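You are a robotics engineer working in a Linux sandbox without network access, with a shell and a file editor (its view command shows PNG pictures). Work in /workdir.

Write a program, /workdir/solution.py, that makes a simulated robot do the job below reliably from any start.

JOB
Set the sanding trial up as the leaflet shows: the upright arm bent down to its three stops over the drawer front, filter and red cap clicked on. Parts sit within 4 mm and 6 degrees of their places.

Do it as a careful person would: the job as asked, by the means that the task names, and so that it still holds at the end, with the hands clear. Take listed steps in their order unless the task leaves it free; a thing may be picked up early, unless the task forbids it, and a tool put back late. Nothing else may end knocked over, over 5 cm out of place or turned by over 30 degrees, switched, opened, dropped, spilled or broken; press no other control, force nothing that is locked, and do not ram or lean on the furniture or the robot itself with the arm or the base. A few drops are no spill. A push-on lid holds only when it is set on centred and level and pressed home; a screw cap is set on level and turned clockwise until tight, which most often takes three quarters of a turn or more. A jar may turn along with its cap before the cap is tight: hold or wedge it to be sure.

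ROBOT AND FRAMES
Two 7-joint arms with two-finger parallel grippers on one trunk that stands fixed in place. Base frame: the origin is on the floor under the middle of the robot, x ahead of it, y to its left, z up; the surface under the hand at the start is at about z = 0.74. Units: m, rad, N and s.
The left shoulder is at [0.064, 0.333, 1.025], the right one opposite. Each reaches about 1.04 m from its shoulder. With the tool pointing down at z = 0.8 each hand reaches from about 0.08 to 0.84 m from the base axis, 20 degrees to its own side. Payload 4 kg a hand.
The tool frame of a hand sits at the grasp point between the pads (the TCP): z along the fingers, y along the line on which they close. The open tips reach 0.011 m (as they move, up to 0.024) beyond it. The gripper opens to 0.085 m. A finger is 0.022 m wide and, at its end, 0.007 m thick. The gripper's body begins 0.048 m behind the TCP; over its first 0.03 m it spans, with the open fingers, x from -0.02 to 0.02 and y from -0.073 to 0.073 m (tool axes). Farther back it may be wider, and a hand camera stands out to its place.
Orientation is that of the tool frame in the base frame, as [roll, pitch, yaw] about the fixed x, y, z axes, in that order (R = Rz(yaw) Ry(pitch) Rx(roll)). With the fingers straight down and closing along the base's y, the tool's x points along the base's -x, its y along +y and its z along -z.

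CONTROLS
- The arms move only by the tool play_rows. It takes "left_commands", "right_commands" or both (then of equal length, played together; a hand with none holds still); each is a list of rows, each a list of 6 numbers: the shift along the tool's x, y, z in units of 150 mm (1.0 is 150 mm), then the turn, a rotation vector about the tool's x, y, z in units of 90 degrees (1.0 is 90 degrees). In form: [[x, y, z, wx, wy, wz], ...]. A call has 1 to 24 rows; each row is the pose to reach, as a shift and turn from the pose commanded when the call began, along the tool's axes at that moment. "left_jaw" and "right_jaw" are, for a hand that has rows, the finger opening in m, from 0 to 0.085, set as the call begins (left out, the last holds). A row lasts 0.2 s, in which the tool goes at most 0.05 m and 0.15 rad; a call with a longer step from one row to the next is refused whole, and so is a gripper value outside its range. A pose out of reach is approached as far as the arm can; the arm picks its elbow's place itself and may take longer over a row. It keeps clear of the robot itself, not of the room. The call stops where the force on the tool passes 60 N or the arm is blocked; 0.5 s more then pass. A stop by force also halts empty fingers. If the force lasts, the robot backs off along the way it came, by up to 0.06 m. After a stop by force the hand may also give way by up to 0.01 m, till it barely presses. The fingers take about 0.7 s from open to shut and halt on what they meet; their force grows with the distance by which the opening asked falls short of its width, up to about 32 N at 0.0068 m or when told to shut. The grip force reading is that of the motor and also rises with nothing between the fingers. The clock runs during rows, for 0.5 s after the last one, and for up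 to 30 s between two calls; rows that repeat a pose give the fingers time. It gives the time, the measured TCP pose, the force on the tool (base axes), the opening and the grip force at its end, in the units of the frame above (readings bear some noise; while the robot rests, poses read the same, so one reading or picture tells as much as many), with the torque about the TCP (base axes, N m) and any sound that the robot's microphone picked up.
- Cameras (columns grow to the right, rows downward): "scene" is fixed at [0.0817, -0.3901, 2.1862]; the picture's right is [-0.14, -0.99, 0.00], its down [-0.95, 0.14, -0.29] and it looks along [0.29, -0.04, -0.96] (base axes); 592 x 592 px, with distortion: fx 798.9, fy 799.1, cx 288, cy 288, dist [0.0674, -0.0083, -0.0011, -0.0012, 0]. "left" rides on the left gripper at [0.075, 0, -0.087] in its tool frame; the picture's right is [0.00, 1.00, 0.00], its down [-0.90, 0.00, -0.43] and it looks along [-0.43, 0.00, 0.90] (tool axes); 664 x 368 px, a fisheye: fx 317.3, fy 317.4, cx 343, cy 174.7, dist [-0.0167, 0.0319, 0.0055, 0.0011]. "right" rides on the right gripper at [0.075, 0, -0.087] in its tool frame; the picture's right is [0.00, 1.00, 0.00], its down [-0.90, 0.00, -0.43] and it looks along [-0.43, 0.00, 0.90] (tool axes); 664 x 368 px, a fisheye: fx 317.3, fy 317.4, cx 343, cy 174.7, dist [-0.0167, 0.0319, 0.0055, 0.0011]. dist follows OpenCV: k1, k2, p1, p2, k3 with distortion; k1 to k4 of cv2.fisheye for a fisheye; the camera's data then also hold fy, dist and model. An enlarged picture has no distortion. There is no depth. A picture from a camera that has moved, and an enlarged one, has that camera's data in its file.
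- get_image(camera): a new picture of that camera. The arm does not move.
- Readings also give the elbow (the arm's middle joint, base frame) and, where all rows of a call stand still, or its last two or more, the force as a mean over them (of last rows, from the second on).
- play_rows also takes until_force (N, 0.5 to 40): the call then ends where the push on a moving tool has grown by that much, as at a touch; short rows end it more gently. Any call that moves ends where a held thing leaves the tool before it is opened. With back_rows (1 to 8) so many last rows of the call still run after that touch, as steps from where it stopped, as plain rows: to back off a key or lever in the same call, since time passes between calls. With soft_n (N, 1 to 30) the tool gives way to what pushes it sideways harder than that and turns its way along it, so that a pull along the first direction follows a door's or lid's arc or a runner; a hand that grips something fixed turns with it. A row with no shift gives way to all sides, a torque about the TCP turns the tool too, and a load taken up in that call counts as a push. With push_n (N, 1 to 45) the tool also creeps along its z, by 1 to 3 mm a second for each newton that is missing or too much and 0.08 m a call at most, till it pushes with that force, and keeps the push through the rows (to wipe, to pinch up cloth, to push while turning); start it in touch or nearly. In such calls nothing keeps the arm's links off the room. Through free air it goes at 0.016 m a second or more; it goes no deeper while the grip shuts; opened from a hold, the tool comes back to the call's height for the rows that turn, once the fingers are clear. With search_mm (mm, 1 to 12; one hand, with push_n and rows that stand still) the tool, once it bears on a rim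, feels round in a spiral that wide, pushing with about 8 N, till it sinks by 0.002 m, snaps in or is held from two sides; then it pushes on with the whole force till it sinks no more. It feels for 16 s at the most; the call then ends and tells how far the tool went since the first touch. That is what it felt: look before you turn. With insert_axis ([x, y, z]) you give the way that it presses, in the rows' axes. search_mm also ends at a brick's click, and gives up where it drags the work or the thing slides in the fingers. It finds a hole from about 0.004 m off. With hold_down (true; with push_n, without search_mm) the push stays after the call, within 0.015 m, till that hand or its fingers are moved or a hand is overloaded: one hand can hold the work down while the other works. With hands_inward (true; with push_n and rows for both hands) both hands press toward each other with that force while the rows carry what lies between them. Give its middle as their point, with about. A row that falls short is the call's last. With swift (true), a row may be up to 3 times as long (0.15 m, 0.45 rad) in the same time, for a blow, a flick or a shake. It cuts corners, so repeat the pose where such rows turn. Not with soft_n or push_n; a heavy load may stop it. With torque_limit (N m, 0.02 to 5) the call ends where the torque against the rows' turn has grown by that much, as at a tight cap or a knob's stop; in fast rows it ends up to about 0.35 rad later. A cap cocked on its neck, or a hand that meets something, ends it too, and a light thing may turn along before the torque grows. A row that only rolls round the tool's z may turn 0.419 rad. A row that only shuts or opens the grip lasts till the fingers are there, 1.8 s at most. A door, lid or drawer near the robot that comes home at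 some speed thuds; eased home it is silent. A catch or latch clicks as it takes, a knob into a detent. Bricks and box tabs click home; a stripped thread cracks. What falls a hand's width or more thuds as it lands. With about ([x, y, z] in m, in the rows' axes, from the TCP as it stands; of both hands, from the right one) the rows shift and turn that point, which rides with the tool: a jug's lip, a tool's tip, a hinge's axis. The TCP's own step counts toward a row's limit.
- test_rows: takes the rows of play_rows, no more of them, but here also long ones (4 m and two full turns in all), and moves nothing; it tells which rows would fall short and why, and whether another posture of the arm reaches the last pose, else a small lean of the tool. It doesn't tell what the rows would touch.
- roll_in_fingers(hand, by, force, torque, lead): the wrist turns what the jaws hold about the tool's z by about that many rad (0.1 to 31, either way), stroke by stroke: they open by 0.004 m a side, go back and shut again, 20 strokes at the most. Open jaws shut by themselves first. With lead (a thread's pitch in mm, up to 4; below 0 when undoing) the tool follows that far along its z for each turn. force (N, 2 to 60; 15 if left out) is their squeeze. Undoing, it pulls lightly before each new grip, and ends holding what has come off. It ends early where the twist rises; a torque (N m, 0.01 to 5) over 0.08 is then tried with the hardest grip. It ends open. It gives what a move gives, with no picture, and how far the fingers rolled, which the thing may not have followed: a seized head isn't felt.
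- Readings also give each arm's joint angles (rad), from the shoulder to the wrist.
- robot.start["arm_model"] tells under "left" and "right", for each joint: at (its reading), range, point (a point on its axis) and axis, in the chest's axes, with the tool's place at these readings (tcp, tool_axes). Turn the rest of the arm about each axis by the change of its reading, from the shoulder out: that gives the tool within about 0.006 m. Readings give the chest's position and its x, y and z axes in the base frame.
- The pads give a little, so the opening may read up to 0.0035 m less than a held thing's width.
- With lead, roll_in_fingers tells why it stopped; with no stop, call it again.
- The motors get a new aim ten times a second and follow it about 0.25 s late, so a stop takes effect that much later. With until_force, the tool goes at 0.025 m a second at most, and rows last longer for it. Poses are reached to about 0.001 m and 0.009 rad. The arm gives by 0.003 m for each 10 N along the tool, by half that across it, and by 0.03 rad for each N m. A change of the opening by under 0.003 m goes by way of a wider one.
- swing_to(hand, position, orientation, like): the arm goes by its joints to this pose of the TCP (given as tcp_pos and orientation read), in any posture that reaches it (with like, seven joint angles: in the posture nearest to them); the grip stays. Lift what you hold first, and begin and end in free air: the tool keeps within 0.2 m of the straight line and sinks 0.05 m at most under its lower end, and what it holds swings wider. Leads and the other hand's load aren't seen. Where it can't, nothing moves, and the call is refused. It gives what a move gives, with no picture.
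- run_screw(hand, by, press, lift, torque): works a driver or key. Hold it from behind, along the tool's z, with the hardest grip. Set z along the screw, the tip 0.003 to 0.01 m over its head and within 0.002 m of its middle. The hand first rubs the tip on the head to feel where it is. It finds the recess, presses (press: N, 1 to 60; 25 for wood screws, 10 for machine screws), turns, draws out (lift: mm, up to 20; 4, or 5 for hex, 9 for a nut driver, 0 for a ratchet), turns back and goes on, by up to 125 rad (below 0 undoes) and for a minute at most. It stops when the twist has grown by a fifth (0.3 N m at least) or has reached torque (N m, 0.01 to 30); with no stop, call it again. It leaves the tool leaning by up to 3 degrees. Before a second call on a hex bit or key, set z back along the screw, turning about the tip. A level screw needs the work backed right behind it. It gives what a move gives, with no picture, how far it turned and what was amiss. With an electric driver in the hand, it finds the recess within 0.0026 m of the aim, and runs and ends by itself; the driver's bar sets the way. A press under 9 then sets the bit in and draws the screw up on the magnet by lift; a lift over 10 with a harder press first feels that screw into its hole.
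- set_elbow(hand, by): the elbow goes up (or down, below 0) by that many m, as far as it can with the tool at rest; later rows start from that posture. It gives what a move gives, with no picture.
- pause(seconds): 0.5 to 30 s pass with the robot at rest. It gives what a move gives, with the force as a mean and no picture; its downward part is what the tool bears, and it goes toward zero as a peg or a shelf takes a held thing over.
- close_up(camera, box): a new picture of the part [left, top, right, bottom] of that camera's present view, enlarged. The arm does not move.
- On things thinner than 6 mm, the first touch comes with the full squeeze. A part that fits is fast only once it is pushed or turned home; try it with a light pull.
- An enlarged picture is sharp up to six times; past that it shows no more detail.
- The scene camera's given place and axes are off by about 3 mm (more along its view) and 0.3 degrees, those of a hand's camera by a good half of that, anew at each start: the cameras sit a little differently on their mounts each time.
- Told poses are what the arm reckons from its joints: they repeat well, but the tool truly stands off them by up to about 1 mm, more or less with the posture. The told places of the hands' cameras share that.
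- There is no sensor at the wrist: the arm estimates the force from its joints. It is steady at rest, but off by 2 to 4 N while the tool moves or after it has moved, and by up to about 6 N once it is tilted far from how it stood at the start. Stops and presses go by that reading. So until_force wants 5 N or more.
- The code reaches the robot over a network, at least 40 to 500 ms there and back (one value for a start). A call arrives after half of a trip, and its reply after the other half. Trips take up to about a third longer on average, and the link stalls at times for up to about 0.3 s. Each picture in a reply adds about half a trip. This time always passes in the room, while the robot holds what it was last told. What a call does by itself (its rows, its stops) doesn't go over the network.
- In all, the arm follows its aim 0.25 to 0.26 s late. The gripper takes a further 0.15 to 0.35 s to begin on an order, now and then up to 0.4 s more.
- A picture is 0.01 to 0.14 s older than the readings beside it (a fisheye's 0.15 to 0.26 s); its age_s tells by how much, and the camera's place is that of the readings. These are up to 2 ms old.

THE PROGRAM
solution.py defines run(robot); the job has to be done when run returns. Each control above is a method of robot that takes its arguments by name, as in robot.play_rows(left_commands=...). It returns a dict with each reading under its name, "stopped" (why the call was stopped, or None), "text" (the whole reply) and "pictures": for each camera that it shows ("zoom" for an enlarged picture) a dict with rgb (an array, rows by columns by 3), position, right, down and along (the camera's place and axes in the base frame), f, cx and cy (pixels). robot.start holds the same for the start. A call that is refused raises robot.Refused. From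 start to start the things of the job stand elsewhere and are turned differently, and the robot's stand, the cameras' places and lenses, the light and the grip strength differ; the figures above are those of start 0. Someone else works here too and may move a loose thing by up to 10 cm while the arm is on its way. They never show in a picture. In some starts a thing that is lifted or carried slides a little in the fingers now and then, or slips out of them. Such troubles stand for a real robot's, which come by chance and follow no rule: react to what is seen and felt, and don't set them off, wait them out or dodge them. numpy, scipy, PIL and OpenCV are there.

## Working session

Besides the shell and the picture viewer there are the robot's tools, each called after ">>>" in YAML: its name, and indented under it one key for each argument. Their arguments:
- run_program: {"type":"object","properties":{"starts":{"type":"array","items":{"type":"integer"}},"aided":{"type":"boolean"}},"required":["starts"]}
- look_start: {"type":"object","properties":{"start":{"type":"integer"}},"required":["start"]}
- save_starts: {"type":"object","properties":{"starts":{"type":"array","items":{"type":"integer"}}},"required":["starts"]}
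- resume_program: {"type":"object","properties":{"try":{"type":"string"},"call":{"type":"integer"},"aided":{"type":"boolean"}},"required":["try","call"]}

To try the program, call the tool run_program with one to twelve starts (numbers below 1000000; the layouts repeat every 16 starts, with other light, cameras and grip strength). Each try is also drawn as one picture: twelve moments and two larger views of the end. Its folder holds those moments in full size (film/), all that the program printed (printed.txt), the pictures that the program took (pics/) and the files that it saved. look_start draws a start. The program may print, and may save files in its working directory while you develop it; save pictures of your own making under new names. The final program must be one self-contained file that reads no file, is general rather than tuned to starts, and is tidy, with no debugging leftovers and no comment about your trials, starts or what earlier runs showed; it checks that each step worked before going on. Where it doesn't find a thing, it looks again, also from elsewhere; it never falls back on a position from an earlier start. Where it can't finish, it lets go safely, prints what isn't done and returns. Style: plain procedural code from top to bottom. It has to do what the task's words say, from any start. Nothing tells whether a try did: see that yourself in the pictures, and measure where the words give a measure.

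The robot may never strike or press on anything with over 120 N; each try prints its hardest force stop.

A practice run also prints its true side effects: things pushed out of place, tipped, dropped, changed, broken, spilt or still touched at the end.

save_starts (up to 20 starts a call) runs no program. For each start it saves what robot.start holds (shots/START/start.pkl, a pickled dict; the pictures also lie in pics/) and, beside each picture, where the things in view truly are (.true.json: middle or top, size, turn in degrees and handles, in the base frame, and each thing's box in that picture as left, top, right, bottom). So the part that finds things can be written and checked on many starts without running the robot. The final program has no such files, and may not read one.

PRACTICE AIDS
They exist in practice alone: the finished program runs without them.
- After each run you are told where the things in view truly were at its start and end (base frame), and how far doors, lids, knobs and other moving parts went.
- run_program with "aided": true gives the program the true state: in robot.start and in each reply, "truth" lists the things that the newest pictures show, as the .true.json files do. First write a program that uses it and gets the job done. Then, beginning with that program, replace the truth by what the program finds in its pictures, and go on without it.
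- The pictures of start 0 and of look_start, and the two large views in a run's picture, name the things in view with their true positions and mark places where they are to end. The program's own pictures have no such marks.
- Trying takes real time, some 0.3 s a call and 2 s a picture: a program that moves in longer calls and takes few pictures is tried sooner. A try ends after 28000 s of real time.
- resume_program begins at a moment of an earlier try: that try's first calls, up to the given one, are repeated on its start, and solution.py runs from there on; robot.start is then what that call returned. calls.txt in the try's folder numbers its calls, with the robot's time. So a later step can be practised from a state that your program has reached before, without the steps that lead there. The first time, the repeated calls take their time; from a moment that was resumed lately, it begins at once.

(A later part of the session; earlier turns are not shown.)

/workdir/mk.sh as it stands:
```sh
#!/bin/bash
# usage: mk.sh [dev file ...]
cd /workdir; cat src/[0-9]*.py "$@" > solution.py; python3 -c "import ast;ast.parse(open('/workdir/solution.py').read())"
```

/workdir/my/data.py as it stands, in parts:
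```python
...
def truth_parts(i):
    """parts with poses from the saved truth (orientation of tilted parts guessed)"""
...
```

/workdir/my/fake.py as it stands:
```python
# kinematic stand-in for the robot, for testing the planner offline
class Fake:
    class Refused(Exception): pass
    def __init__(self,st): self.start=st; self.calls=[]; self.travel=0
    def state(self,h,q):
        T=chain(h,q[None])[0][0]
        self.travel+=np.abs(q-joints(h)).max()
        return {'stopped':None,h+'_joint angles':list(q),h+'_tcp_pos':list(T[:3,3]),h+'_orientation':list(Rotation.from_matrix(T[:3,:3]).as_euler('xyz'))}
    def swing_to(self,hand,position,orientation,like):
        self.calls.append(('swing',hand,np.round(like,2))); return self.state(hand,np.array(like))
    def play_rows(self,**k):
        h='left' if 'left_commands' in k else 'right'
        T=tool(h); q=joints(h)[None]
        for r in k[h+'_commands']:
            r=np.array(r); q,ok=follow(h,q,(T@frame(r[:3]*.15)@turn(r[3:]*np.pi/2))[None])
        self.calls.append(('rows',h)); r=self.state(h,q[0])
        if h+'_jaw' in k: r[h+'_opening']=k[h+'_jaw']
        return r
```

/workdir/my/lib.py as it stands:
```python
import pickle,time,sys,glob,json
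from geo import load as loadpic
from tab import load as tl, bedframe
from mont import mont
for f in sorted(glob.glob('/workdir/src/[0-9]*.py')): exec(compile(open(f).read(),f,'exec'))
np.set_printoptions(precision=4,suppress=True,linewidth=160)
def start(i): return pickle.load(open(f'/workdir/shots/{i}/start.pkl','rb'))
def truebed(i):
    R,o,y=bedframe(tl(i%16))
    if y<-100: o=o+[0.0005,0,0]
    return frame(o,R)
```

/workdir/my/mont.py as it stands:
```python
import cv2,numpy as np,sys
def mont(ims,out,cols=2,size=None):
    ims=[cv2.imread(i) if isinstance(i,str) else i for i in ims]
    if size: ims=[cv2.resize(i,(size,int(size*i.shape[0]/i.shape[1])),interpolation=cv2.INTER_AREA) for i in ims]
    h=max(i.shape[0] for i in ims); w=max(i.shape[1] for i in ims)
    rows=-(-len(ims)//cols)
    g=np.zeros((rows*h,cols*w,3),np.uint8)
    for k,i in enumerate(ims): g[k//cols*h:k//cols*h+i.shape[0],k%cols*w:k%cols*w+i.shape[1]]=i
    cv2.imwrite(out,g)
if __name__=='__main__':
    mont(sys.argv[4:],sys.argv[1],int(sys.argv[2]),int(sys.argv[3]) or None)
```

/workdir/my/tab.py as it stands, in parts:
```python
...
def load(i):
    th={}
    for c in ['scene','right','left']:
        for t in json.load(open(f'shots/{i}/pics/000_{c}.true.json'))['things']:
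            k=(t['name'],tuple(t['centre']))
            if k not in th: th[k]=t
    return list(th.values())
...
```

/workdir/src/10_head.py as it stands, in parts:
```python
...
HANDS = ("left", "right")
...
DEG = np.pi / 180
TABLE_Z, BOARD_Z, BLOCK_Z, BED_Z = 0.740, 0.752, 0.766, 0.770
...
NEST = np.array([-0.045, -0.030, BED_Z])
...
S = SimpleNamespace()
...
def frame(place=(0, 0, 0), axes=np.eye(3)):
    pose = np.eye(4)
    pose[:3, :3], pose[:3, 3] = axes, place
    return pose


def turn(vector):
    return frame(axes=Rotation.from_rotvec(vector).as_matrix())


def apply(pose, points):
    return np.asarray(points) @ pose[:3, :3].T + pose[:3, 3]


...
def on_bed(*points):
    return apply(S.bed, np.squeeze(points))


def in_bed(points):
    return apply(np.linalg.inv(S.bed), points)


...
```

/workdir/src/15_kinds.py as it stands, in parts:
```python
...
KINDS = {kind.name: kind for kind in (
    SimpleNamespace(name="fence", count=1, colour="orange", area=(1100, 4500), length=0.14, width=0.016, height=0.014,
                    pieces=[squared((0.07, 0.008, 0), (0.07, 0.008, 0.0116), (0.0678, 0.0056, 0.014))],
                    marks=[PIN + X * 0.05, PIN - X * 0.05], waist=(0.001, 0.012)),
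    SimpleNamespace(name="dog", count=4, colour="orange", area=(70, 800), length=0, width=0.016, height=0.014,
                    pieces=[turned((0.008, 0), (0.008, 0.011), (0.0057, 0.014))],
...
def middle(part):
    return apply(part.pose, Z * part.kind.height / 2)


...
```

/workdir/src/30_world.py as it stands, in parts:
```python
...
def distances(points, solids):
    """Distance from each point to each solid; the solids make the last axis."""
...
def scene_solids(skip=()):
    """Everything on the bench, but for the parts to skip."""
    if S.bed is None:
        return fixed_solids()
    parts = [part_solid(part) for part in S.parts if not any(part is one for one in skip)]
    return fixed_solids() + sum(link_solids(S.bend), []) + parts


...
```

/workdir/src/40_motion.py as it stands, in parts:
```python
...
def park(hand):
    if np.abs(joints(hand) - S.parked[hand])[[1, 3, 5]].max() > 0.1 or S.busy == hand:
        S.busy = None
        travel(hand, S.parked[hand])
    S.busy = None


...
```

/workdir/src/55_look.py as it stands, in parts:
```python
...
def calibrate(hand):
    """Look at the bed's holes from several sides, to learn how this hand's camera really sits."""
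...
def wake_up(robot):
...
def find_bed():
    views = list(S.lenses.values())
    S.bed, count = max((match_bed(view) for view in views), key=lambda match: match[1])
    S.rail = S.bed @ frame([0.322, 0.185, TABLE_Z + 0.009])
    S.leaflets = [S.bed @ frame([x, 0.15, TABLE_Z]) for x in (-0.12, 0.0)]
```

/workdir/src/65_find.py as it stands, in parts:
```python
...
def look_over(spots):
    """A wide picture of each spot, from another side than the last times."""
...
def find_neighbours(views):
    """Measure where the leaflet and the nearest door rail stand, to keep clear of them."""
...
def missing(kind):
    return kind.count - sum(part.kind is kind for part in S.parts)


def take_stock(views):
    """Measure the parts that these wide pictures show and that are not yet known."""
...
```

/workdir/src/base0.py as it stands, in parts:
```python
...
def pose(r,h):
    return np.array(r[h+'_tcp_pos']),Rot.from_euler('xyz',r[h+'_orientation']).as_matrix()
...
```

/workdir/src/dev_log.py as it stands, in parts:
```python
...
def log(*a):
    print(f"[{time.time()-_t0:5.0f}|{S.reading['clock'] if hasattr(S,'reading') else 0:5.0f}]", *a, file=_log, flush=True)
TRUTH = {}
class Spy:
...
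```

View /workdir/start0/pics/000_scene.png

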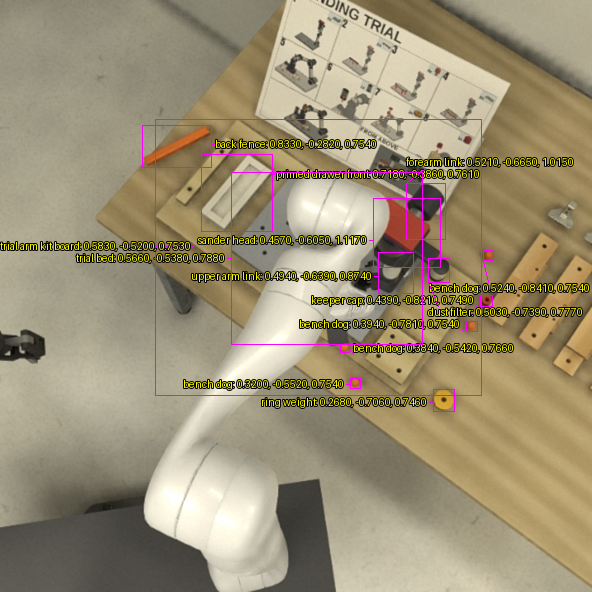

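View /workdir/my/l1.png

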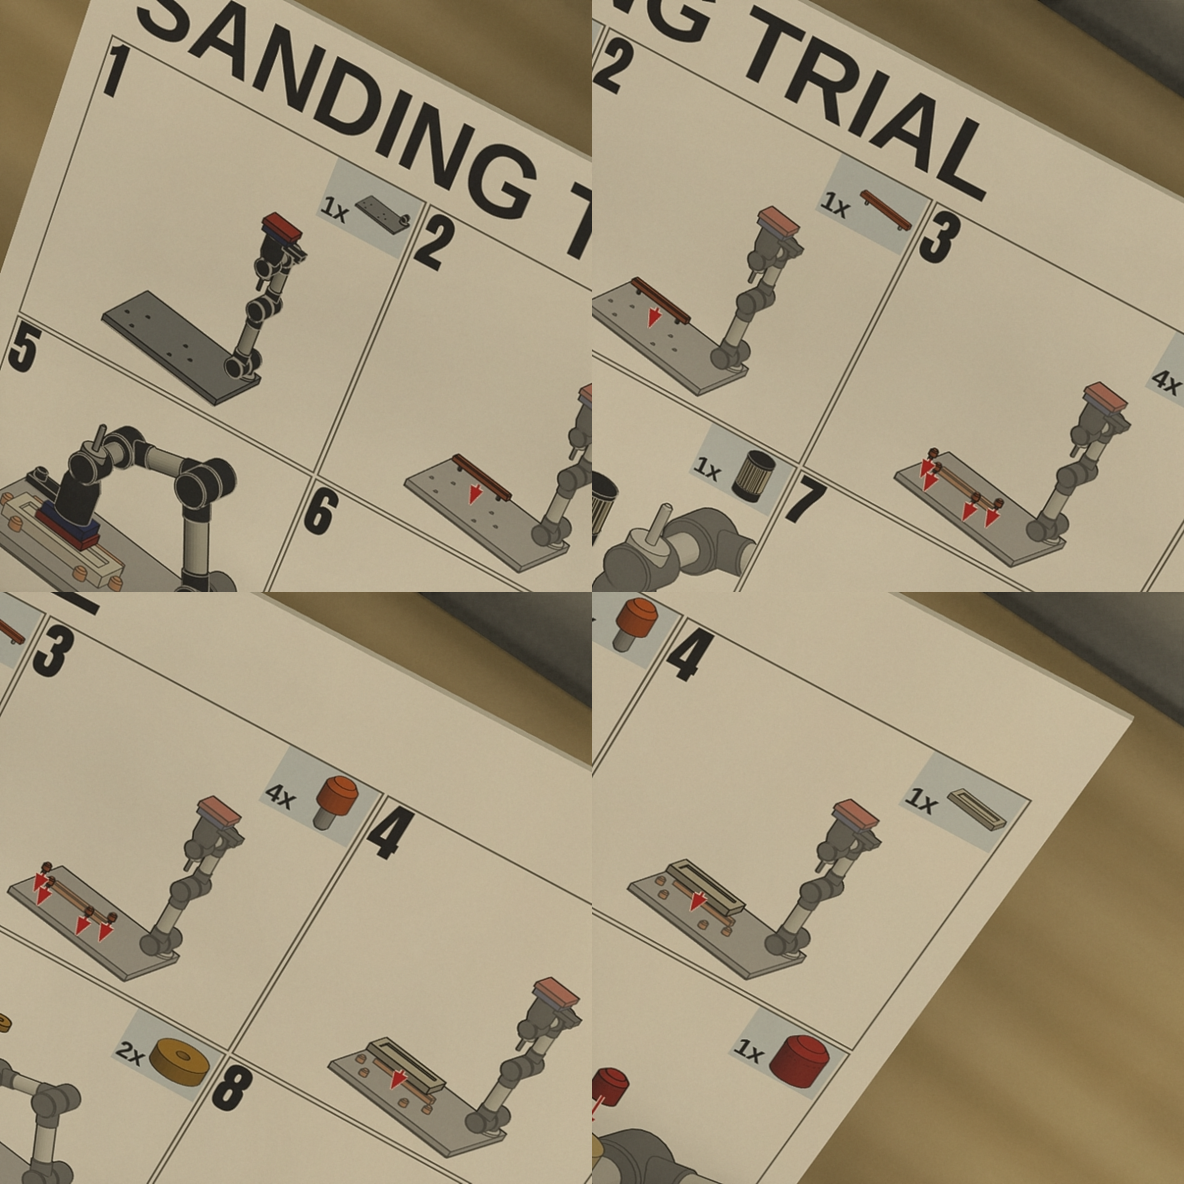

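View /workdir/my/l2.png

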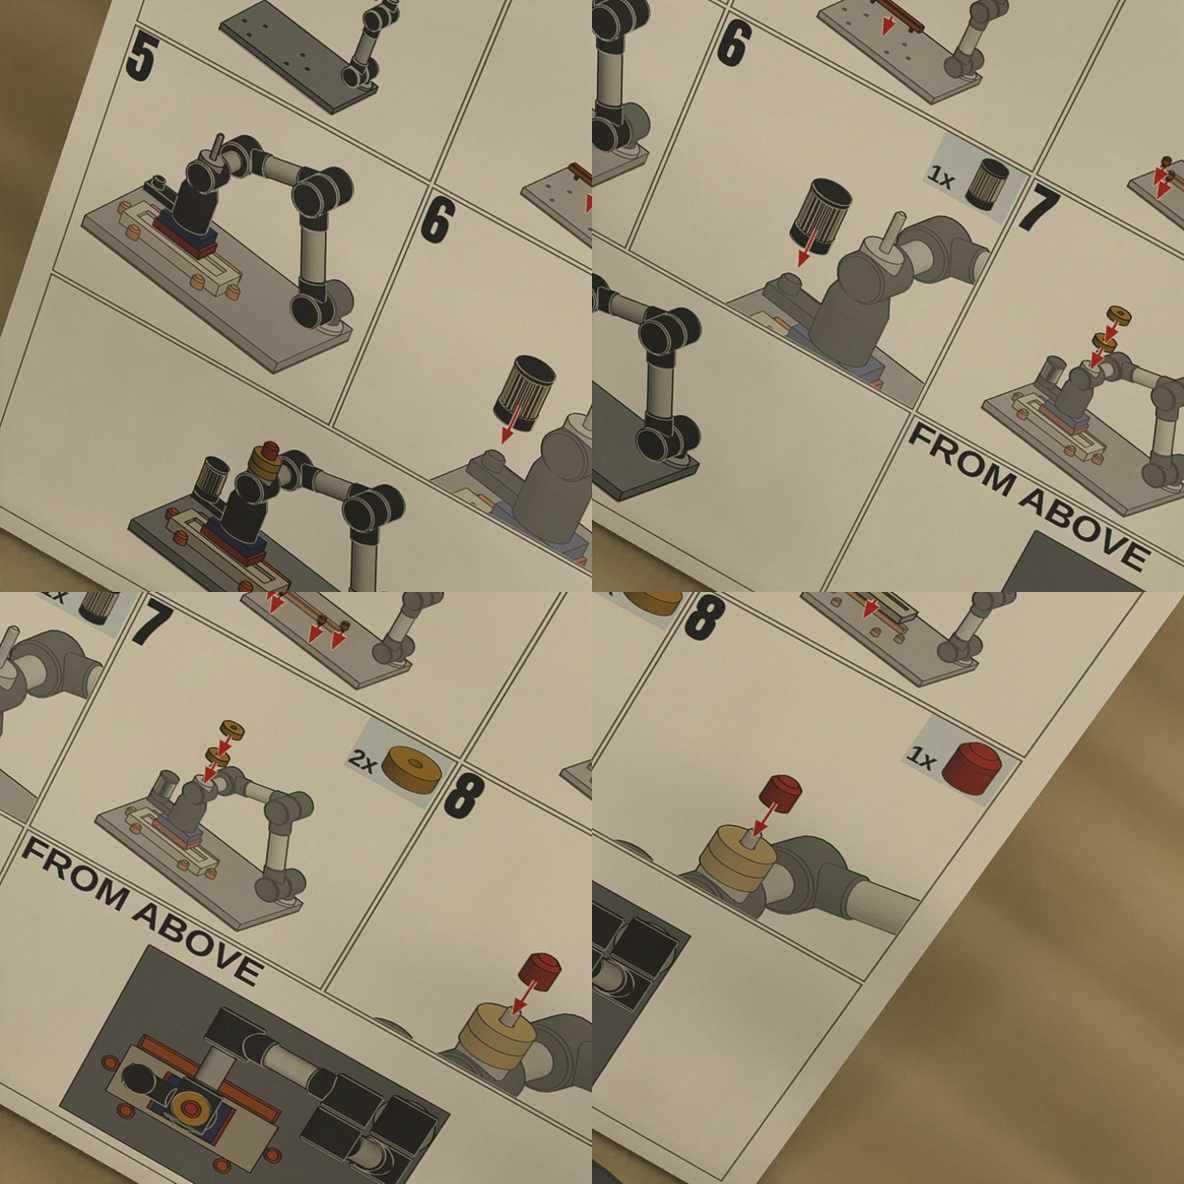

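```bash
cd /workdir && cat my/tab.py; python3 - <<'E'
import sys; sys.path.insert(0,'my')
from tab import load
for t in load(0): print(t)
E
nproc; ls runs/002_start1/pics | wc -l
```

```text
import json,numpy as np,pickle
def load(i):
    th={}
    for c in ['scene','right','left']:
        for t in json.load(open(f'shots/{i}/pics/000_{c}.true.json'))['things']:
            k=(t['name'],tuple(t['centre']))
            if k not in th: th[k]=t
    return list(th.values())
def bedframe(th):
    t=[t for t in th if t['name'] in('upper arm link','forearm link','sander head')][0]
    ax=np.array(t['axis']); y=np.arctan2(-ax[1],-ax[0])-np.pi/2
    y=np.radians(np.round(np.degrees(y)))
    R=np.array([[np.cos(y),-np.sin(y),0],[np.sin(y),np.cos(y),0],[0,0,1]])
    o=np.array(t['pivot'])-R@np.array([0.122,-0.03,0]); o[2]=0
    return R,o,np.degrees(y)
if __name__=='__main__':
  for i in range(5,16):
    th=load(i)
    R,o,y=bedframe(th)
    print('start',i,'bed',o.round(3),y,[ (t['centre'],t['yaw']) for t in th if t['name']=='trial bed'])
    for t in sorted(th,key=lambda t:t['name']):
        if t['name'] in('trial bed','trial arm kit board') or 'pivot' in t: continue
        p=R.T@(np.array(t['centre'])-o)
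        print('   ',t['name'][:12],p.round(3),'yaw',round((t['yaw']-y+180)%360-180),'tilt',t['tilt'],t['foot_top_z'], t['size'] if t['name'] in ('leaflet','door rail') and i<9 else '')
{'name': 'bench dog', 'centre': [0.32, -0.552, 0.754], 'size': [0.016, 0.016, 0.028], 'yaw': -19.0, 'tilt': 0, 'foot_top_z': [0.74, 0.768], 'box': [350, 378, 360, 388]}
{'name': 'bench dog', 'centre': [0.524, -0.841, 0.754], 'size': [0.016, 0.016, 0.028], 'yaw': -71.0, 'tilt': 0, 'foot_top_z': [0.74, 0.768], 'box': [483, 250, 493, 260]}
{'name': 'bench dog', 'centre': [0.384, -0.542, 0.766], 'size': [0.016, 0.016, 0.028], 'yaw': 161.0, 'tilt': 0, 'foot_top_z': [0.752, 0.78], 'box': [340, 344, 349, 352]}
{'name': 'bench dog', 'centre': [0.394, -0.781, 0.754], 'size': [0.016, 0.016, 0.028], 'yaw': 58.0, 'tilt': 0, 'foot_top_z': [0.74, 0.768], 'box': [466, 321, 477, 331]}
{'name': 'back fence', 'centre': [0.833, -0.282, 0.754], 'size': [0.14, 0.016, 0.028], 'yaw': 112.0, 'tilt': 0, 'foot_top_z': [0.74, 0.768], 'box': [142, 125, 211, 167]}
{'name': 'primed drawer front', 'centre': [0.718, -0.386, 0.761], 'size': [0.15, 0.058, 0.018], 'yaw': -45.0, 'tilt': 0, 'foot_top_z': [0.752, 0.77], 'box': [201, 154, 272, 231]}
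{'name': 'ring weight', 'centre': [0.268, -0.706, 0.746], 'size': [0.036, 0.034, 0.012], 'yaw': -179.0, 'tilt': 0, 'foot_top_z': [0.74, 0.752], 'box': [433, 389, 454, 411]}
{'name': 'ring weight', 'centre': [0.435, -0.478, 0.756], 'size': [0.036, 0.034, 0.012], 'yaw': 45.0, 'tilt': 41, 'foot_top_z': [0.74, 0.772]}
{'name': 'keeper cap', 'centre': [0.439, -0.821, 0.749], 'size': [0.018, 0.018, 0.018], 'yaw': 43.0, 'tilt': 180, 'foot_top_z': [0.74, 0.758], 'box': [480, 295, 492, 306]}
{'name': 'dust filter', 'centre': [0.503, -0.739, 0.777], 'size': [0.031, 0.031, 0.05], 'yaw': -135.0, 'tilt': 0, 'foot_top_z': [0.752, 0.802], 'box': [428, 258, 449, 282]}
{'name': 'sander head', 'centre': [0.457, -0.605, 1.117], 'handles': [[0.458, -0.603, 1.122]], 'moves': 'turns', 'axis': [-0.71, 0.71, 0.0], 'pivot': [0.458, -0.603, 1.072], 'now': -0.0, 'shut_open': [0.0, 70.0], 'box': [373, 198, 440, 267]}
{'name': 'forearm link', 'centre': [0.521, -0.665, 1.015], 'handles': [[0.523, -0.668, 1.009]], 'moves': 'turns', 'axis': [-0.71, 0.71, 0.0], 'pivot': [0.458, -0.603, 0.947], 'now': -0.0, 'shut_open': [0.0, 90.0], 'box': [406, 183, 445, 239]}
{'name': 'upper arm link', 'centre': [0.494, -0.639, 0.874], 'handles': [[0.494, -0.639, 0.874]], 'moves': 'turns', 'axis': [-0.71, 0.71, 0.0], 'pivot': [0.458, -0.603, 0.802], 'now': -0.0, 'shut_open': [0.0, 20.0], 'box': [378, 252, 413, 293]}
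{'name': 'trial bed', 'centre': [0.566, -0.538, 0.788], 'size': [0.3, 0.2, 0.072], 'yaw': -135.0, 'tilt': 0, 'foot_top_z': [0.752, 0.824], 'box': [231, 172, 422, 344]}
{'name': 'trial arm kit board', 'centre': [0.583, -0.52, 0.753], 'size': [0.58, 0.26, 0.027], 'yaw': -135.0, 'tilt': 0, 'foot_top_z': [0.74, 0.767], 'box': [155, 119, 481, 395]}
2
6
```

```bash
cd /workdir && export OMP_NUM_THREADS=1 OPENBLAS_NUM_THREADS=1; (timeout 550 python3 my/t17.py 0 1 2 3 4 5 6 7 > /tmp/a.txt 2>&1 &  timeout 550 python3 my/t17.py 8 9 10 11 12 13 14 15 > /tmp/b.txt 2>&1; wait); cut -c1-200 /tmp/a.txt /tmp/b.txt
```

```text
start 0 ['right'] 10
   fence tilt 0: [r 16>0 tip[0 0 4] c6.7 1s]
   dog tilt 0: [r 0>0 tip[0 0 3] c3.8 1s]
   dog tilt 0: [r 15>15 tip[-8  0  6] c5.0 1s]
   dog tilt 0: [r 15>15 tip[-8  0  6] c5.0 1s]
   dog tilt 0: [r 15>15 tip[-8  0  6] c4.6 1s]
   drawer front tilt 0: [r 0>0 tip[ 0  0 12] c6.2 0s]
   filter tilt 0: [r 0>0 tip[ 0  0 28] c0.7 0s]
   ring tilt 41: [r 4>45 tip[-6  0 11] c6.6 1s]
   ring tilt 0: [r 0>0 tip[0 0 5] c3.8 1s]
   cap tilt 180: [r 15>75 tip[-7  0 12] c10.7 1s] [r 15>90 tip[ 1  0 16] c11.8 1s]
start 1 ['left', 'right'] 10
   fence tilt 90: [l 30>60 tip[8 1 6] c6.1 5s] [l 30>60 tip[ 6  0 12] c7.9 1s]
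   dog tilt 90: NO WAY
   dog tilt 0: [r 0>0 tip[0 0 3] c4.0 1s]
   dog tilt 0: [r 0>0 tip[0 0 3] c4.3 1s]
   dog tilt 0: [r 15>15 tip[-8  0  6] c5.0 1s]
   drawer front tilt 0: [l 0>0 tip[ 0  0 12] c7.4 0s]
   filter tilt 0: [r 0>0 tip[ 0  0 28] c1.8 1s]
   ring tilt 0: [r 0>0 tip[0 0 5] c4.4 0s]
   ring tilt 0: [r 0>0 tip[0 0 5] c4.5 0s]
   cap tilt 0: [r 0>0 tip[0 0 5] c4.2 1s]
start 2 ['left', 'right'] 10
   fence tilt 90: [l 45>45 tip[-8  4  6] c5.8 2s] [l 45>45 tip[-7  0 11] c6.8 0s]
   dog tilt 0: [r 0>0 tip[0 0 3] c4.4 1s]
   dog tilt 0: [r 0>0 tip[0 0 3] c4.5 0s]
   dog tilt 0: [l 15>15 tip[-8  0  6] c5.1 1s]
   dog tilt 0: [r 15>15 tip[-8  0  6] c5.4 0s]
   drawer front tilt 0: [l 0>0 tip[ 0  0 12] c6.3 0s]
   filter tilt 0: [r 0>0 tip[ 0  0 28] c1.8 1s]
   ring tilt 23: [l 23>0 tip[-2  0  6] c6.1 0s]
   ring tilt 21: [r 15>15 tip[-5  0  3] c6.6 0s]
   cap tilt 180: [r 15>75 tip[-6  0 10] c9.7 1s] [l 15>90 tip[ 1  0 16] c12.0 0s]
start 3 ['left', 'right'] 10
   fence tilt 0: [l 0>0 tip[0 0 4] c3.6 0s]
   dog tilt 0: [r 0>0 tip[0 0 3] c4.8 1s]
   dog tilt 0: [l 0>0 tip[0 0 3] c5.0 1s]
   dog tilt 0: [l 15>15 tip[8 0 6] c5.3 1s]
   dog tilt 0: [r 15>15 tip[-8  0  6] c6.1 0s]
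   drawer front tilt 0: [l 0>0 tip[ 0  0 12] c6.2 0s]
   filter tilt 0: [l 0>0 tip[ 0  0 28] c1.1 0s]
   ring tilt 0: [l 0>0 tip[0 0 5] c4.4 1s]
   ring tilt 0: [l 0>0 tip[0 0 5] c4.6 1s]
   cap tilt 0: [l 0>0 tip[0 0 5] c4.2 1s]
start 4 ['left', 'right'] 10
   fence tilt 0: [l 0>0 tip[0 0 4] c3.3 1s]
   dog tilt 0: [l 0>0 tip[0 0 3] c4.7 1s]
   dog tilt 0: [r 45>45 tip[-7  0 10] c7.4 1s]
   dog tilt 0: [r 0>0 tip[0 0 3] c5.0 1s]
   dog tilt 0: [r 15>15 tip[-8  0  6] c5.1 1s]
   drawer front tilt 0: [l 0>0 tip[ 0  0 12] c6.3 0s]
   filter tilt 0: [r 0>0 tip[ 0  0 28] c1.9 1s]
   ring tilt 0: [l 0>0 tip[0 0 5] c4.5 1s]
   ring tilt 0: [r 15>15 tip[-8  0  7] c6.6 0s]
   cap tilt 0: [r 0>0 tip[0 0 5] c4.1 0s]
start 5 ['left', 'right'] 10
   fence tilt 90: [l 30>60 tip[8 1 7] c5.8 2s] [l 30>60 tip[ 6  0 12] c7.8 1s]
   dog tilt 0: [r 15>15 tip[-8  0  6] c5.1 2s]
   dog tilt 0: [r 15>15 tip[-8  0  6] c5.2 1s]
   dog tilt 0: [r 0>0 tip[0 0 3] c4.1 1s]
   dog tilt 0: [l 15>15 tip[-8  0  6] c6.4 1s]
   drawer front tilt 0: [l 0>0 tip[ 0  0 12] c6.6 0s]
   filter tilt 0: [l 0>0 tip[ 0  0 28] c1.2 1s]
   ring tilt 0: [r 0>0 tip[0 0 5] c4.4 1s]
   ring tilt 0: [r 0>0 tip[0 0 5] c4.4 0s]
   cap tilt 0: [r 0>0 tip[0 0 5] c3.7 1s]
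start 6 ['right'] 10
   fence tilt 0: [r 15>15 tip[9 0 6] c5.0 0s]
   dog tilt 0: [r 15>15 tip[-8  0  6] c4.7 1s]
   dog tilt 0: [r 0>0 tip[0 0 3] c3.6 1s]
   dog tilt 0: [r 0>0 tip[0 0 3] c4.2 1s]
   dog tilt 0: [r 15>15 tip[-8  0  6] c4.6 1s]
   drawer front tilt 0: [r 0>0 tip[ 0  0 13] c8.9 0s]
   filter tilt 0: [r 0>0 tip[ 0  0 28] c0.7 0s]
   ring tilt 0: [r 0>0 tip[0 0 5] c4.0 0s]
   ring tilt 0: [r 0>0 tip[0 0 5] c3.7 0s]
   cap tilt 0: [r 0>0 tip[0 0 5] c3.1 1s]
start 7 ['right'] 10
   fence tilt 0: [r 15>15 tip[9 0 6] c4.4 1s]
   dog tilt 0: NO WAY
   dog tilt 0: [r 0>0 tip[0 0 3] c5.1 1s]
   dog tilt 0: [r 0>0 tip[0 0 3] c3.5 1s]
   dog tilt 0: NO WAY
   drawer front tilt 0: [r 0>0 tip[ 0  0 12] c6.3 0s]
   filter tilt 0: [r 0>0 tip[ 0  0 28] c0.6 0s]
   ring tilt 0: [r 0>0 tip[0 0 5] c5.9 0s]
   ring tilt 0: [r 0>0 tip[0 0 5] c5.9 1s]
   cap tilt 0: [r 0>0 tip[0 0 5] c3.1 1s]
start 8 ['left', 'right'] 10
   fence tilt 180: [l 30>60 tip[-8  0  5] c6.7 9s] [l 45>45 tip[-7  0 11] c6.5 0s]
   dog tilt 0: [l 0>0 tip[0 0 3] c4.5 1s]
   dog tilt 0: [l 0>0 tip[0 0 3] c4.7 1s]
   dog tilt 0: [l 15>15 tip[-8  0  6] c5.2 1s]
   dog tilt 0: [r 15>15 tip[-8  0  6] c5.4 1s]
   drawer front tilt 0: [l 0>0 tip[ 0  0 12] c6.4 0s]
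   filter tilt 0: [r 0>0 tip[ 0  0 28] c1.3 1s]
   ring tilt 0: [r 0>0 tip[0 0 5] c4.3 1s]
   ring tilt 0: [l 0>0 tip[0 0 5] c4.7 1s]
   cap tilt 0: [r 0>0 tip[0 0 5] c3.7 1s]
start 9 ['left'] 10
   fence tilt 0: [l 0>0 tip[-2  0  4] c3.1 1s]
   dog tilt 90: NO WAY
   dog tilt 0: [l 60>60 tip[ 5  0 12] c12.3 1s]
   dog tilt 0: [l 15>15 tip[-8  0  6] c5.3 1s]
   dog tilt 0: [l 15>15 tip[-8  0  6] c4.7 1s]
   drawer front tilt 0: [l 0>0 tip[ 0  0 12] c5.9 0s]
   filter tilt 0: [l 0>0 tip[ 0  0 28] c0.6 0s]
   ring tilt 0: [l 0>0 tip[0 0 5] c3.8 1s]
   ring tilt 0: [l 0>0 tip[0 0 5] c3.9 0s]
   cap tilt 0: [l 0>0 tip[0 0 5] c3.1 1s]
start 10 ['left', 'right'] 10
   fence tilt 90: [l 45>45 tip[-8  4  6] c5.9 2s] [r 60>30 tip[-8  0  8] c7.5 1s]
   dog tilt 0: [l 0>0 tip[0 0 3] c4.8 1s]
   dog tilt 0: NO WAY
   dog tilt 0: NO WAY
   dog tilt 0: [l 15>15 tip[-8  0  6] c5.4 1s]
   drawer front tilt 0: [l 0>0 tip[ 0  0 12] c6.5 0s]
   filter tilt 0: [r 0>0 tip[ 0  0 28] c1.2 0s]
   ring tilt 0: [l 0>0 tip[0 0 5] c4.6 1s]
   ring tilt 0: [r 0>0 tip[0 0 5] c4.3 0s]
   cap tilt 89: [r 1>0 tip[ 2  0 12] c5.3 2s] [l 0>90 tip[ 3  0 16] c9.3 0s]
start 11 ['left', 'right'] 10
   fence tilt 0: [l 0>0 tip[0 0 4] c3.8 1s]
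   dog tilt 0: [r 0>0 tip[-8  0  3] c4.7 1s]
   dog tilt 0: [r 0>0 tip[0 0 3] c4.0 1s]
   dog tilt 0: [r 15>15 tip[-8  0  6] c5.0 1s]
   dog tilt 0: [l 15>15 tip[-8  0  6] c5.6 1s]
   drawer front tilt 0: [l 0>0 tip[ 0  0 12] c6.5 0s]
   filter tilt 0: [r 0>0 tip[ 0  0 28] c1.2 0s]
   ring tilt 0: [r 0>0 tip[0 0 5] c4.2 1s]
   ring tilt 0: [l 0>0 tip[0 0 5] c4.7 1s]
   cap tilt 0: [r 0>0 tip[0 0 5] c3.6 1s]
start 12 ['left', 'right'] 10
   fence tilt 0: [l 0>0 tip[0 0 4] c3.6 1s]
   dog tilt 112: NO WAY
   dog tilt 0: [r 0>0 tip[-2  0  6] c6.9 1s]
   dog tilt 0: [l 0>0 tip[0 0 3] c4.5 1s]
   dog tilt 0: [l 15>15 tip[-8  0  6] c5.4 1s]
   drawer front tilt 0: [l 0>0 tip[ 0  0 12] c6.4 0s]
   filter tilt 0: [r 0>0 tip[ 0  0 28] c1.3 0s]
   ring tilt 0: NO WAY
   ring tilt 0: [r 0>0 tip[0 0 5] c4.3 1s]
   cap tilt 0: [r 0>0 tip[0 0 5] c3.7 1s]
start 13 ['left', 'right'] 10
   fence tilt 0: [l 0>0 tip[0 0 4] c4.0 1s]
   dog tilt 90: NO WAY
   dog tilt 0: [l 15>15 tip[-8  0  7] c6.4 1s]
   dog tilt 0: [r 0>0 tip[0 0 3] c5.2 1s]
   dog tilt 0: [l 15>15 tip[8 0 6] c5.5 1s]
   drawer front tilt 0: [l 0>0 tip[ 0  0 12] c6.6 0s]
   filter tilt 0: [l 0>0 tip[ 0  0 28] c1.2 1s]
   ring tilt 0: [l 0>0 tip[0 0 5] c4.5 1s]
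   ring tilt 0: [l 0>0 tip[0 0 5] c4.6 1s]
   cap tilt 0: [r 0>0 tip[0 0 5] c3.7 1s]
start 14 ['right'] 10
   fence tilt 135: NO WAY
   dog tilt 119: NO WAY
   dog tilt 0: [r 30>30 tip[-7  0  9] c7.1 1s]
   dog tilt 0: [r 0>0 tip[0 0 3] c3.6 1s]
   dog tilt 0: [r 0>0 tip[0 0 3] c3.5 1s]
   drawer front tilt 0: [r 0>0 tip[0 0 5] c2.2 0s]
   filter tilt 0: [r 0>0 tip[ 0  0 28] c0.7 0s]
   ring tilt 0: [r 0>0 tip[0 0 5] c5.2 0s]
   ring tilt 0: [r 0>0 tip[0 0 5] c3.8 1s]
   cap tilt 0: [r 0>0 tip[0 0 5] c3.1 1s]
start 15 ['left', 'right'] 10
   fence tilt 0: [l 0>0 tip[0 0 4] c3.9 1s]
   dog tilt 90: NO WAY
   dog tilt 0: [r 0>0 tip[0 0 3] c4.2 1s]
   dog tilt 0: [r 15>15 tip[-8  0  6] c5.3 1s]
   dog tilt 0: [l 0>0 tip[0 0 3] c4.1 1s]
   drawer front tilt 0: [l 0>0 tip[ 0  0 12] c6.4 0s]
   filter tilt 0: [r 0>0 tip[ 0  0 28] c1.3 0s]
   ring tilt 0: [r 0>0 tip[0 0 5] c4.4 1s]
   ring tilt 0: [r 0>0 tip[0 0 5] c4.4 1s]
   cap tilt 0: [r 0>0 tip[0 0 5] c3.7 0s]
```

```bash
cd /workdir && cat > my/t18.py <<'E'
import sys; sys.path.insert(0,'my')
exec(open('my/lib.py').read()); exec(open('my/data.py').read()); exec(open('my/fake.py').read())
def world(i):
    wake_up(Fake(start(i))); find_bed(); S.bed=truebed(i); T=tl(i)
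    for h in HANDS: S.reading.update(S.robot.state(h,S.parked[h]))
    S.hands=[h for h in HANDS if np.linalg.norm((S.arms[h].points[0]-on_bed(NEST))[:2])<0.8]
    lf=[t for t in T if t['name']=='leaflet']
    if lf: S.leaflets=[frame([*lf[0]['centre'][:2],TABLE_Z])@turn(Z*lf[0]['yaw']*DEG)@frame(-Y*.096)]
    rl=[t for t in T if t['name']=='door rail']
    S.rail=S.bed@frame([0.322,0.185,TABLE_Z+0.009])
    if rl: S.rail=frame(min(rl,key=lambda t:np.linalg.norm(t['centre']-S.rail[:3,3]))['centre'],S.bed[:3,:3])
    S.parts=truth_parts(i)
if __name__=='__main__':
  for i in map(int,sys.argv[1:]):
    world(i); print('start',i,'leaflet',[in_bed(l[:3,3]) for l in S.leaflets],'rail',in_bed(S.rail[:3,3]))
    for p in S.parts:
        sol=scene_solids([p]); d=distances(middle(p),sol); o=np.argsort(d)[:4]
        print('  ',p.kind.name,in_bed(middle(p)).round(3),(p.pose[:3,2]@S.bed[:3,:3]).round(2),[(int(k),int(d[k]*1e3)) for k in o])
E
python3 my/t18.py 1 7 9 10 12 13 14 15 | grep -v -e drawer -e filter
```

```text
start 1 leaflet [array([-0.065 ,  0.2035,  0.74  ])] rail [0.322 0.185 0.749]
   dog [ 0.254 -0.167  0.761] [0. 0. 1.] [(0, 20), (1, 38), (3, 49), (30, 104)]
   dog [0.329 0.048 0.761] [0. 0. 1.] [(0, 20), (6, 33), (10, 37), (1, 64)]
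   dog [ 0.276 -0.003  0.761] [0. 0. 1.] [(1, 14), (0, 20), (29, 34), (3, 38)]
   dog [0.097 0.141 0.748] [ 0.28 -0.96  0.  ] [(0, 8), (1, 11), (2, 41), (5, 47)]
   fence [-0.382  0.04   0.748] [0.99 0.12 0.  ] [(0, 8), (1, 67), (4, 79), (28, 123)]
   ring [ 0.225 -0.014  0.758] [0. 0. 1.] [(1, 6), (0, 18), (3, 22), (26, 44)]
   ring [ 0.361 -0.109  0.746] [0. 0. 1.] [(0, 5), (1, 95), (3, 102), (24, 113)]
   cap [0.237 0.108 0.761] [0. 0. 1.] [(1, 8), (0, 20), (32, 35), (10, 62)]
start 7 leaflet [array([-0.1246,  0.1479,  0.74  ]), array([-0.0046,  0.148 ,  0.74  ])] rail [0.3218 0.1846 0.749 ]
   dog [0.165 0.141 0.761] [0. 0. 1.] [(1, 14), (12, 14), (0, 20), (33, 32)]
   dog [ 0.057 -0.148  0.761] [0. 0. 1.] [(1, 20), (0, 20), (31, 42), (2, 48)]
   dog [ 0.333 -0.054  0.761] [0. 0. 1.] [(0, 20), (1, 68), (3, 75), (6, 117)]
   dog [0.211 0.203 0.761] [0. 0. 1.] [(12, 1), (0, 20), (25, 69), (1, 73)]
   fence [-0.366  0.032  0.761] [0. 0. 1.] [(0, 20), (1, 51), (4, 62), (11, 113)]
   ring [ 0.219 -0.149  0.746] [0. 0. 1.] [(0, 5), (1, 19), (3, 31), (2, 84)]
   ring [ 0.113 -0.167  0.746] [0. 0. 1.] [(0, 5), (1, 36), (26, 51), (2, 66)]
   cap [0.237 0.108 0.761] [0. 0. 1.] [(1, 8), (0, 20), (33, 35), (12, 50)]
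start 9 leaflet [array([-0.1205,  0.146 ,  0.74  ]), array([-0.0005,  0.1458,  0.74  ])] rail [0.322 0.185 0.749]
   dog [0.094 0.209 0.748] [ 0.02 -1.    0.  ] [(12, 0), (11, 0), (0, 8), (1, 79)]
   dog [0.235 0.194 0.761] [0. 0. 1.] [(12, 20), (0, 20), (10, 64), (1, 64)]
   dog [ 0.306 -0.161  0.761] [0. 0. 1.] [(0, 20), (1, 52), (3, 64), (30, 151)]
   dog [0.219 0.051 0.773] [0. 0. 1.] [(1, 20), (0, 32), (33, 41), (32, 42)]
   fence [-0.291 -0.102  0.77 ] [0. 0. 1.] [(1, 17), (4, 22), (0, 29), (29, 54)]
   ring [ 0.365 -0.002  0.746] [0. 0. 1.] [(0, 5), (6, 61), (31, 67), (10, 89)]
   ring [0.284 0.025 0.746] [0. 0. 1.] [(0, 5), (1, 19), (10, 61), (28, 62)]
   cap [0.244 0.096 0.761] [0. 0. 1.] [(1, 8), (0, 20), (33, 41), (28, 43)]
start 10 leaflet [array([-0.1229,  0.1489,  0.74  ]), array([-0.0029,  0.1488,  0.74  ])] rail [0.322 0.185 0.749]
   dog [ 0.297 -0.158  0.761] [0. 0. 1.] [(0, 20), (1, 43), (3, 55), (30, 106)]
   dog [0.184 0.159 0.761] [0. 0. 1.] [(12, 0), (0, 20), (1, 30), (26, 45)]
   dog [0.135 0.138 0.761] [0. 0. 1.] [(1, 12), (12, 17), (0, 20), (2, 38)]
   dog [ 0.107 -0.143  0.761] [0. 0. 1.] [(1, 15), (0, 20), (2, 43), (30, 51)]
   fence [-0.369 -0.096  0.748] [0.96 0.28 0.  ] [(0, 8), (1, 54), (4, 68), (29, 127)]
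   ring [ 0.173 -0.161  0.746] [0. 0. 1.] [(0, 5), (1, 31), (3, 43), (28, 60)]
   ring [0.369 0.023 0.746] [0. 0. 1.] [(0, 5), (6, 36), (10, 66), (1, 104)]
   cap [0.28  0.101 0.749] [0.98 0.21 0.02] [(0, 8), (1, 15), (10, 18), (33, 77)]
start 12 leaflet [array([-0.1234,  0.1387,  0.74  ]), array([-0.0034,  0.1384,  0.74  ])] rail [0.333 0.187 0.749]
   dog [0.344 0.075 0.761] [0. 0. 1.] [(10, 12), (6, 16), (0, 20), (1, 79)]
   dog [ 0.157 -0.165  0.761] [0. 0. 1.] [(0, 20), (26, 31), (1, 36), (3, 51)]
   dog [ 0.144 -0.128  0.773] [0. 0. 1.] [(1, 20), (2, 28), (26, 31), (0, 32)]
   dog [ 0.22  -0.139  0.748] [-0.79  0.49 -0.37] [(0, 8), (1, 8), (3, 20), (26, 60)]
   fence [-0.361 -0.068  0.761] [0. 0. 1.] [(0, 20), (1, 46), (4, 58), (29, 117)]
   ring [0.204 0.17  0.746] [0. 0. 1.] [(12, 0), (0, 5), (1, 39), (33, 58)]
   ring [ 0.329 -0.023  0.746] [0. 0. 1.] [(0, 5), (1, 63), (3, 72), (6, 88)]
   cap [0.237 0.108 0.761] [0. 0. 1.] [(1, 8), (0, 20), (33, 35), (12, 42)]
start 13 leaflet [array([-0.127 ,  0.1482,  0.74  ]), array([-0.007 ,  0.1474,  0.74  ])] rail [0.316 0.16  0.749]
   dog [0.083 0.126 0.773] [0. 0. 1.] [(1, 20), (2, 26), (12, 32), (11, 32)]
   dog [0.232 0.069 0.773] [0. 0. 1.] [(1, 20), (32, 28), (0, 32), (33, 38)]
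   dog [ 0.164 -0.149  0.761] [0. 0. 1.] [(0, 20), (1, 21), (3, 33), (2, 50)]
   dog [0.287 0.081 0.748] [ 0.97 -0.26  0.  ] [(10, 6), (0, 8), (1, 21), (32, 34)]
   fence [-0.29   0.     0.774] [0. 0. 1.] [(4, 8), (1, 21), (0, 33), (29, 46)]
   ring [ 0.043 -0.17   0.746] [0. 0. 1.] [(0, 5), (1, 40), (2, 70), (27, 114)]
   ring [ 0.304 -0.049  0.746] [0. 0. 1.] [(0, 5), (1, 39), (3, 46), (10, 109)]
   cap [0.249 0.102 0.761] [0. 0. 1.] [(1, 8), (0, 20), (28, 22), (26, 29)]
start 14 leaflet [array([-0.1285,  0.1511,  0.74  ]), array([-0.0085,  0.1507,  0.74  ])] rail [0.322 0.185 0.749]
   dog [0.015 0.165 0.749] [-0.87  0.08 -0.48] [(12, 0), (11, 0), (0, 8), (1, 34)]
   dog [ 0.27  -0.04   0.761] [0. 0. 1.] [(1, 10), (3, 12), (0, 20), (31, 43)]
   dog [0.294 0.069 0.761] [0. 0. 1.] [(10, 16), (0, 20), (1, 30), (31, 54)]
   dog [0.322 0.013 0.761] [0. 0. 1.] [(0, 20), (27, 55), (1, 58), (31, 59)]
   fence [-0.366  0.041  0.749] [ 0.61 -0.36 -0.71] [(0, 9), (1, 50), (4, 62), (11, 105)]
   ring [ 0.16  -0.16   0.746] [0. 0. 1.] [(0, 5), (1, 29), (3, 45), (2, 60)]
   ring [0.245 0.016 0.758] [0. 0. 1.] [(1, 6), (0, 18), (26, 53), (3, 53)]
   cap [0.255 0.125 0.761] [0. 0. 1.] [(1, 8), (0, 20), (10, 43), (12, 57)]
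start 15 leaflet [array([-0.0754,  0.2035,  0.74  ])] rail [0.322 0.185 0.749]
   dog [0.274 0.131 0.748] [-0.44  0.9   0.  ] [(0, 8), (1, 9), (10, 25), (31, 50)]
   dog [0.313 0.005 0.761] [0. 0. 1.] [(0, 20), (1, 48), (30, 60), (3, 69)]
   dog [0.173 0.145 0.761] [0. 0. 1.] [(1, 17), (0, 20), (32, 33), (2, 50)]
   dog [ 0.058 -0.172  0.761] [0. 0. 1.] [(0, 20), (1, 42), (2, 71), (3, 130)]
   fence [-0.273 -0.108  0.767] [0. 0. 1.] [(1, 15), (0, 27), (4, 28), (28, 43)]
   ring [0.179 0.231 0.746] [0. 0. 1.] [(0, 5), (11, 47), (26, 78), (1, 101)]
   ring [ 0.307 -0.073  0.746] [0. 0. 1.] [(0, 5), (1, 42), (3, 48), (25, 70)]
   cap [0.23  0.091 0.761] [0. 0. 1.] [(1, 8), (0, 20), (32, 28), (24, 50)]
```

```bash
cd /workdir && cat > src/dev_stock.py <<'E'
def dump(name):
    pickle.dump(dict(bed=S.bed,mounts=S.mounts,greys=S.greys,leaflets=S.leaflets,rail=S.rail,hands=S.hands,bend=S.bend,
                     parts=[(p.kind.name,p.pose,p.placed) for p in S.parts],truth=TRUTH),open(name,'wb'))
_best_fit=best_fit
def best_fit(views,kind,place,orientations,solids):
    t=time.process_time(); r=_best_fit(views,kind,place,orientations,solids)
    log('FIT',kind.name,len(views),in_bed(place),'->',in_bed(apply(r[0],Z*kind.height/2)),(r[0][:3,2]@S.bed[:3,:3]).round(2),'score %.2f lead %.2f'%r[1:],'cpu %.1f'%(time.process_time()-t))
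    return r
def run(robot):
    try:
        wake_up(Spy(robot)); find_bed()
        S.hands=HANDS
        order=sorted(HANDS,key=lambda h:-np.linalg.norm(S.arms[h].points[0]-on_bed(NEST)))
        for h in order: park(h)
        S.hands=[h for h in order if np.linalg.norm((S.arms[h].points[0]-on_bed(NEST))[:2])<0.8 and calibrate(h)]
        log('HANDS',S.hands)
        views=look_over(SURVEY_SPOTS); find_neighbours(views); take_stock(views)
        log('MISSING',{k.name:missing(k) for k in KINDS.values() if missing(k)})
        park(S.busy); S.robot.get_image(camera='scene')
    except Exception: log(traceback.format_exc())
    dump('state.pkl'); log('end')
E
./mk.sh src/dev_log.py src/dev_stock.py
```

```text
(no output)
```

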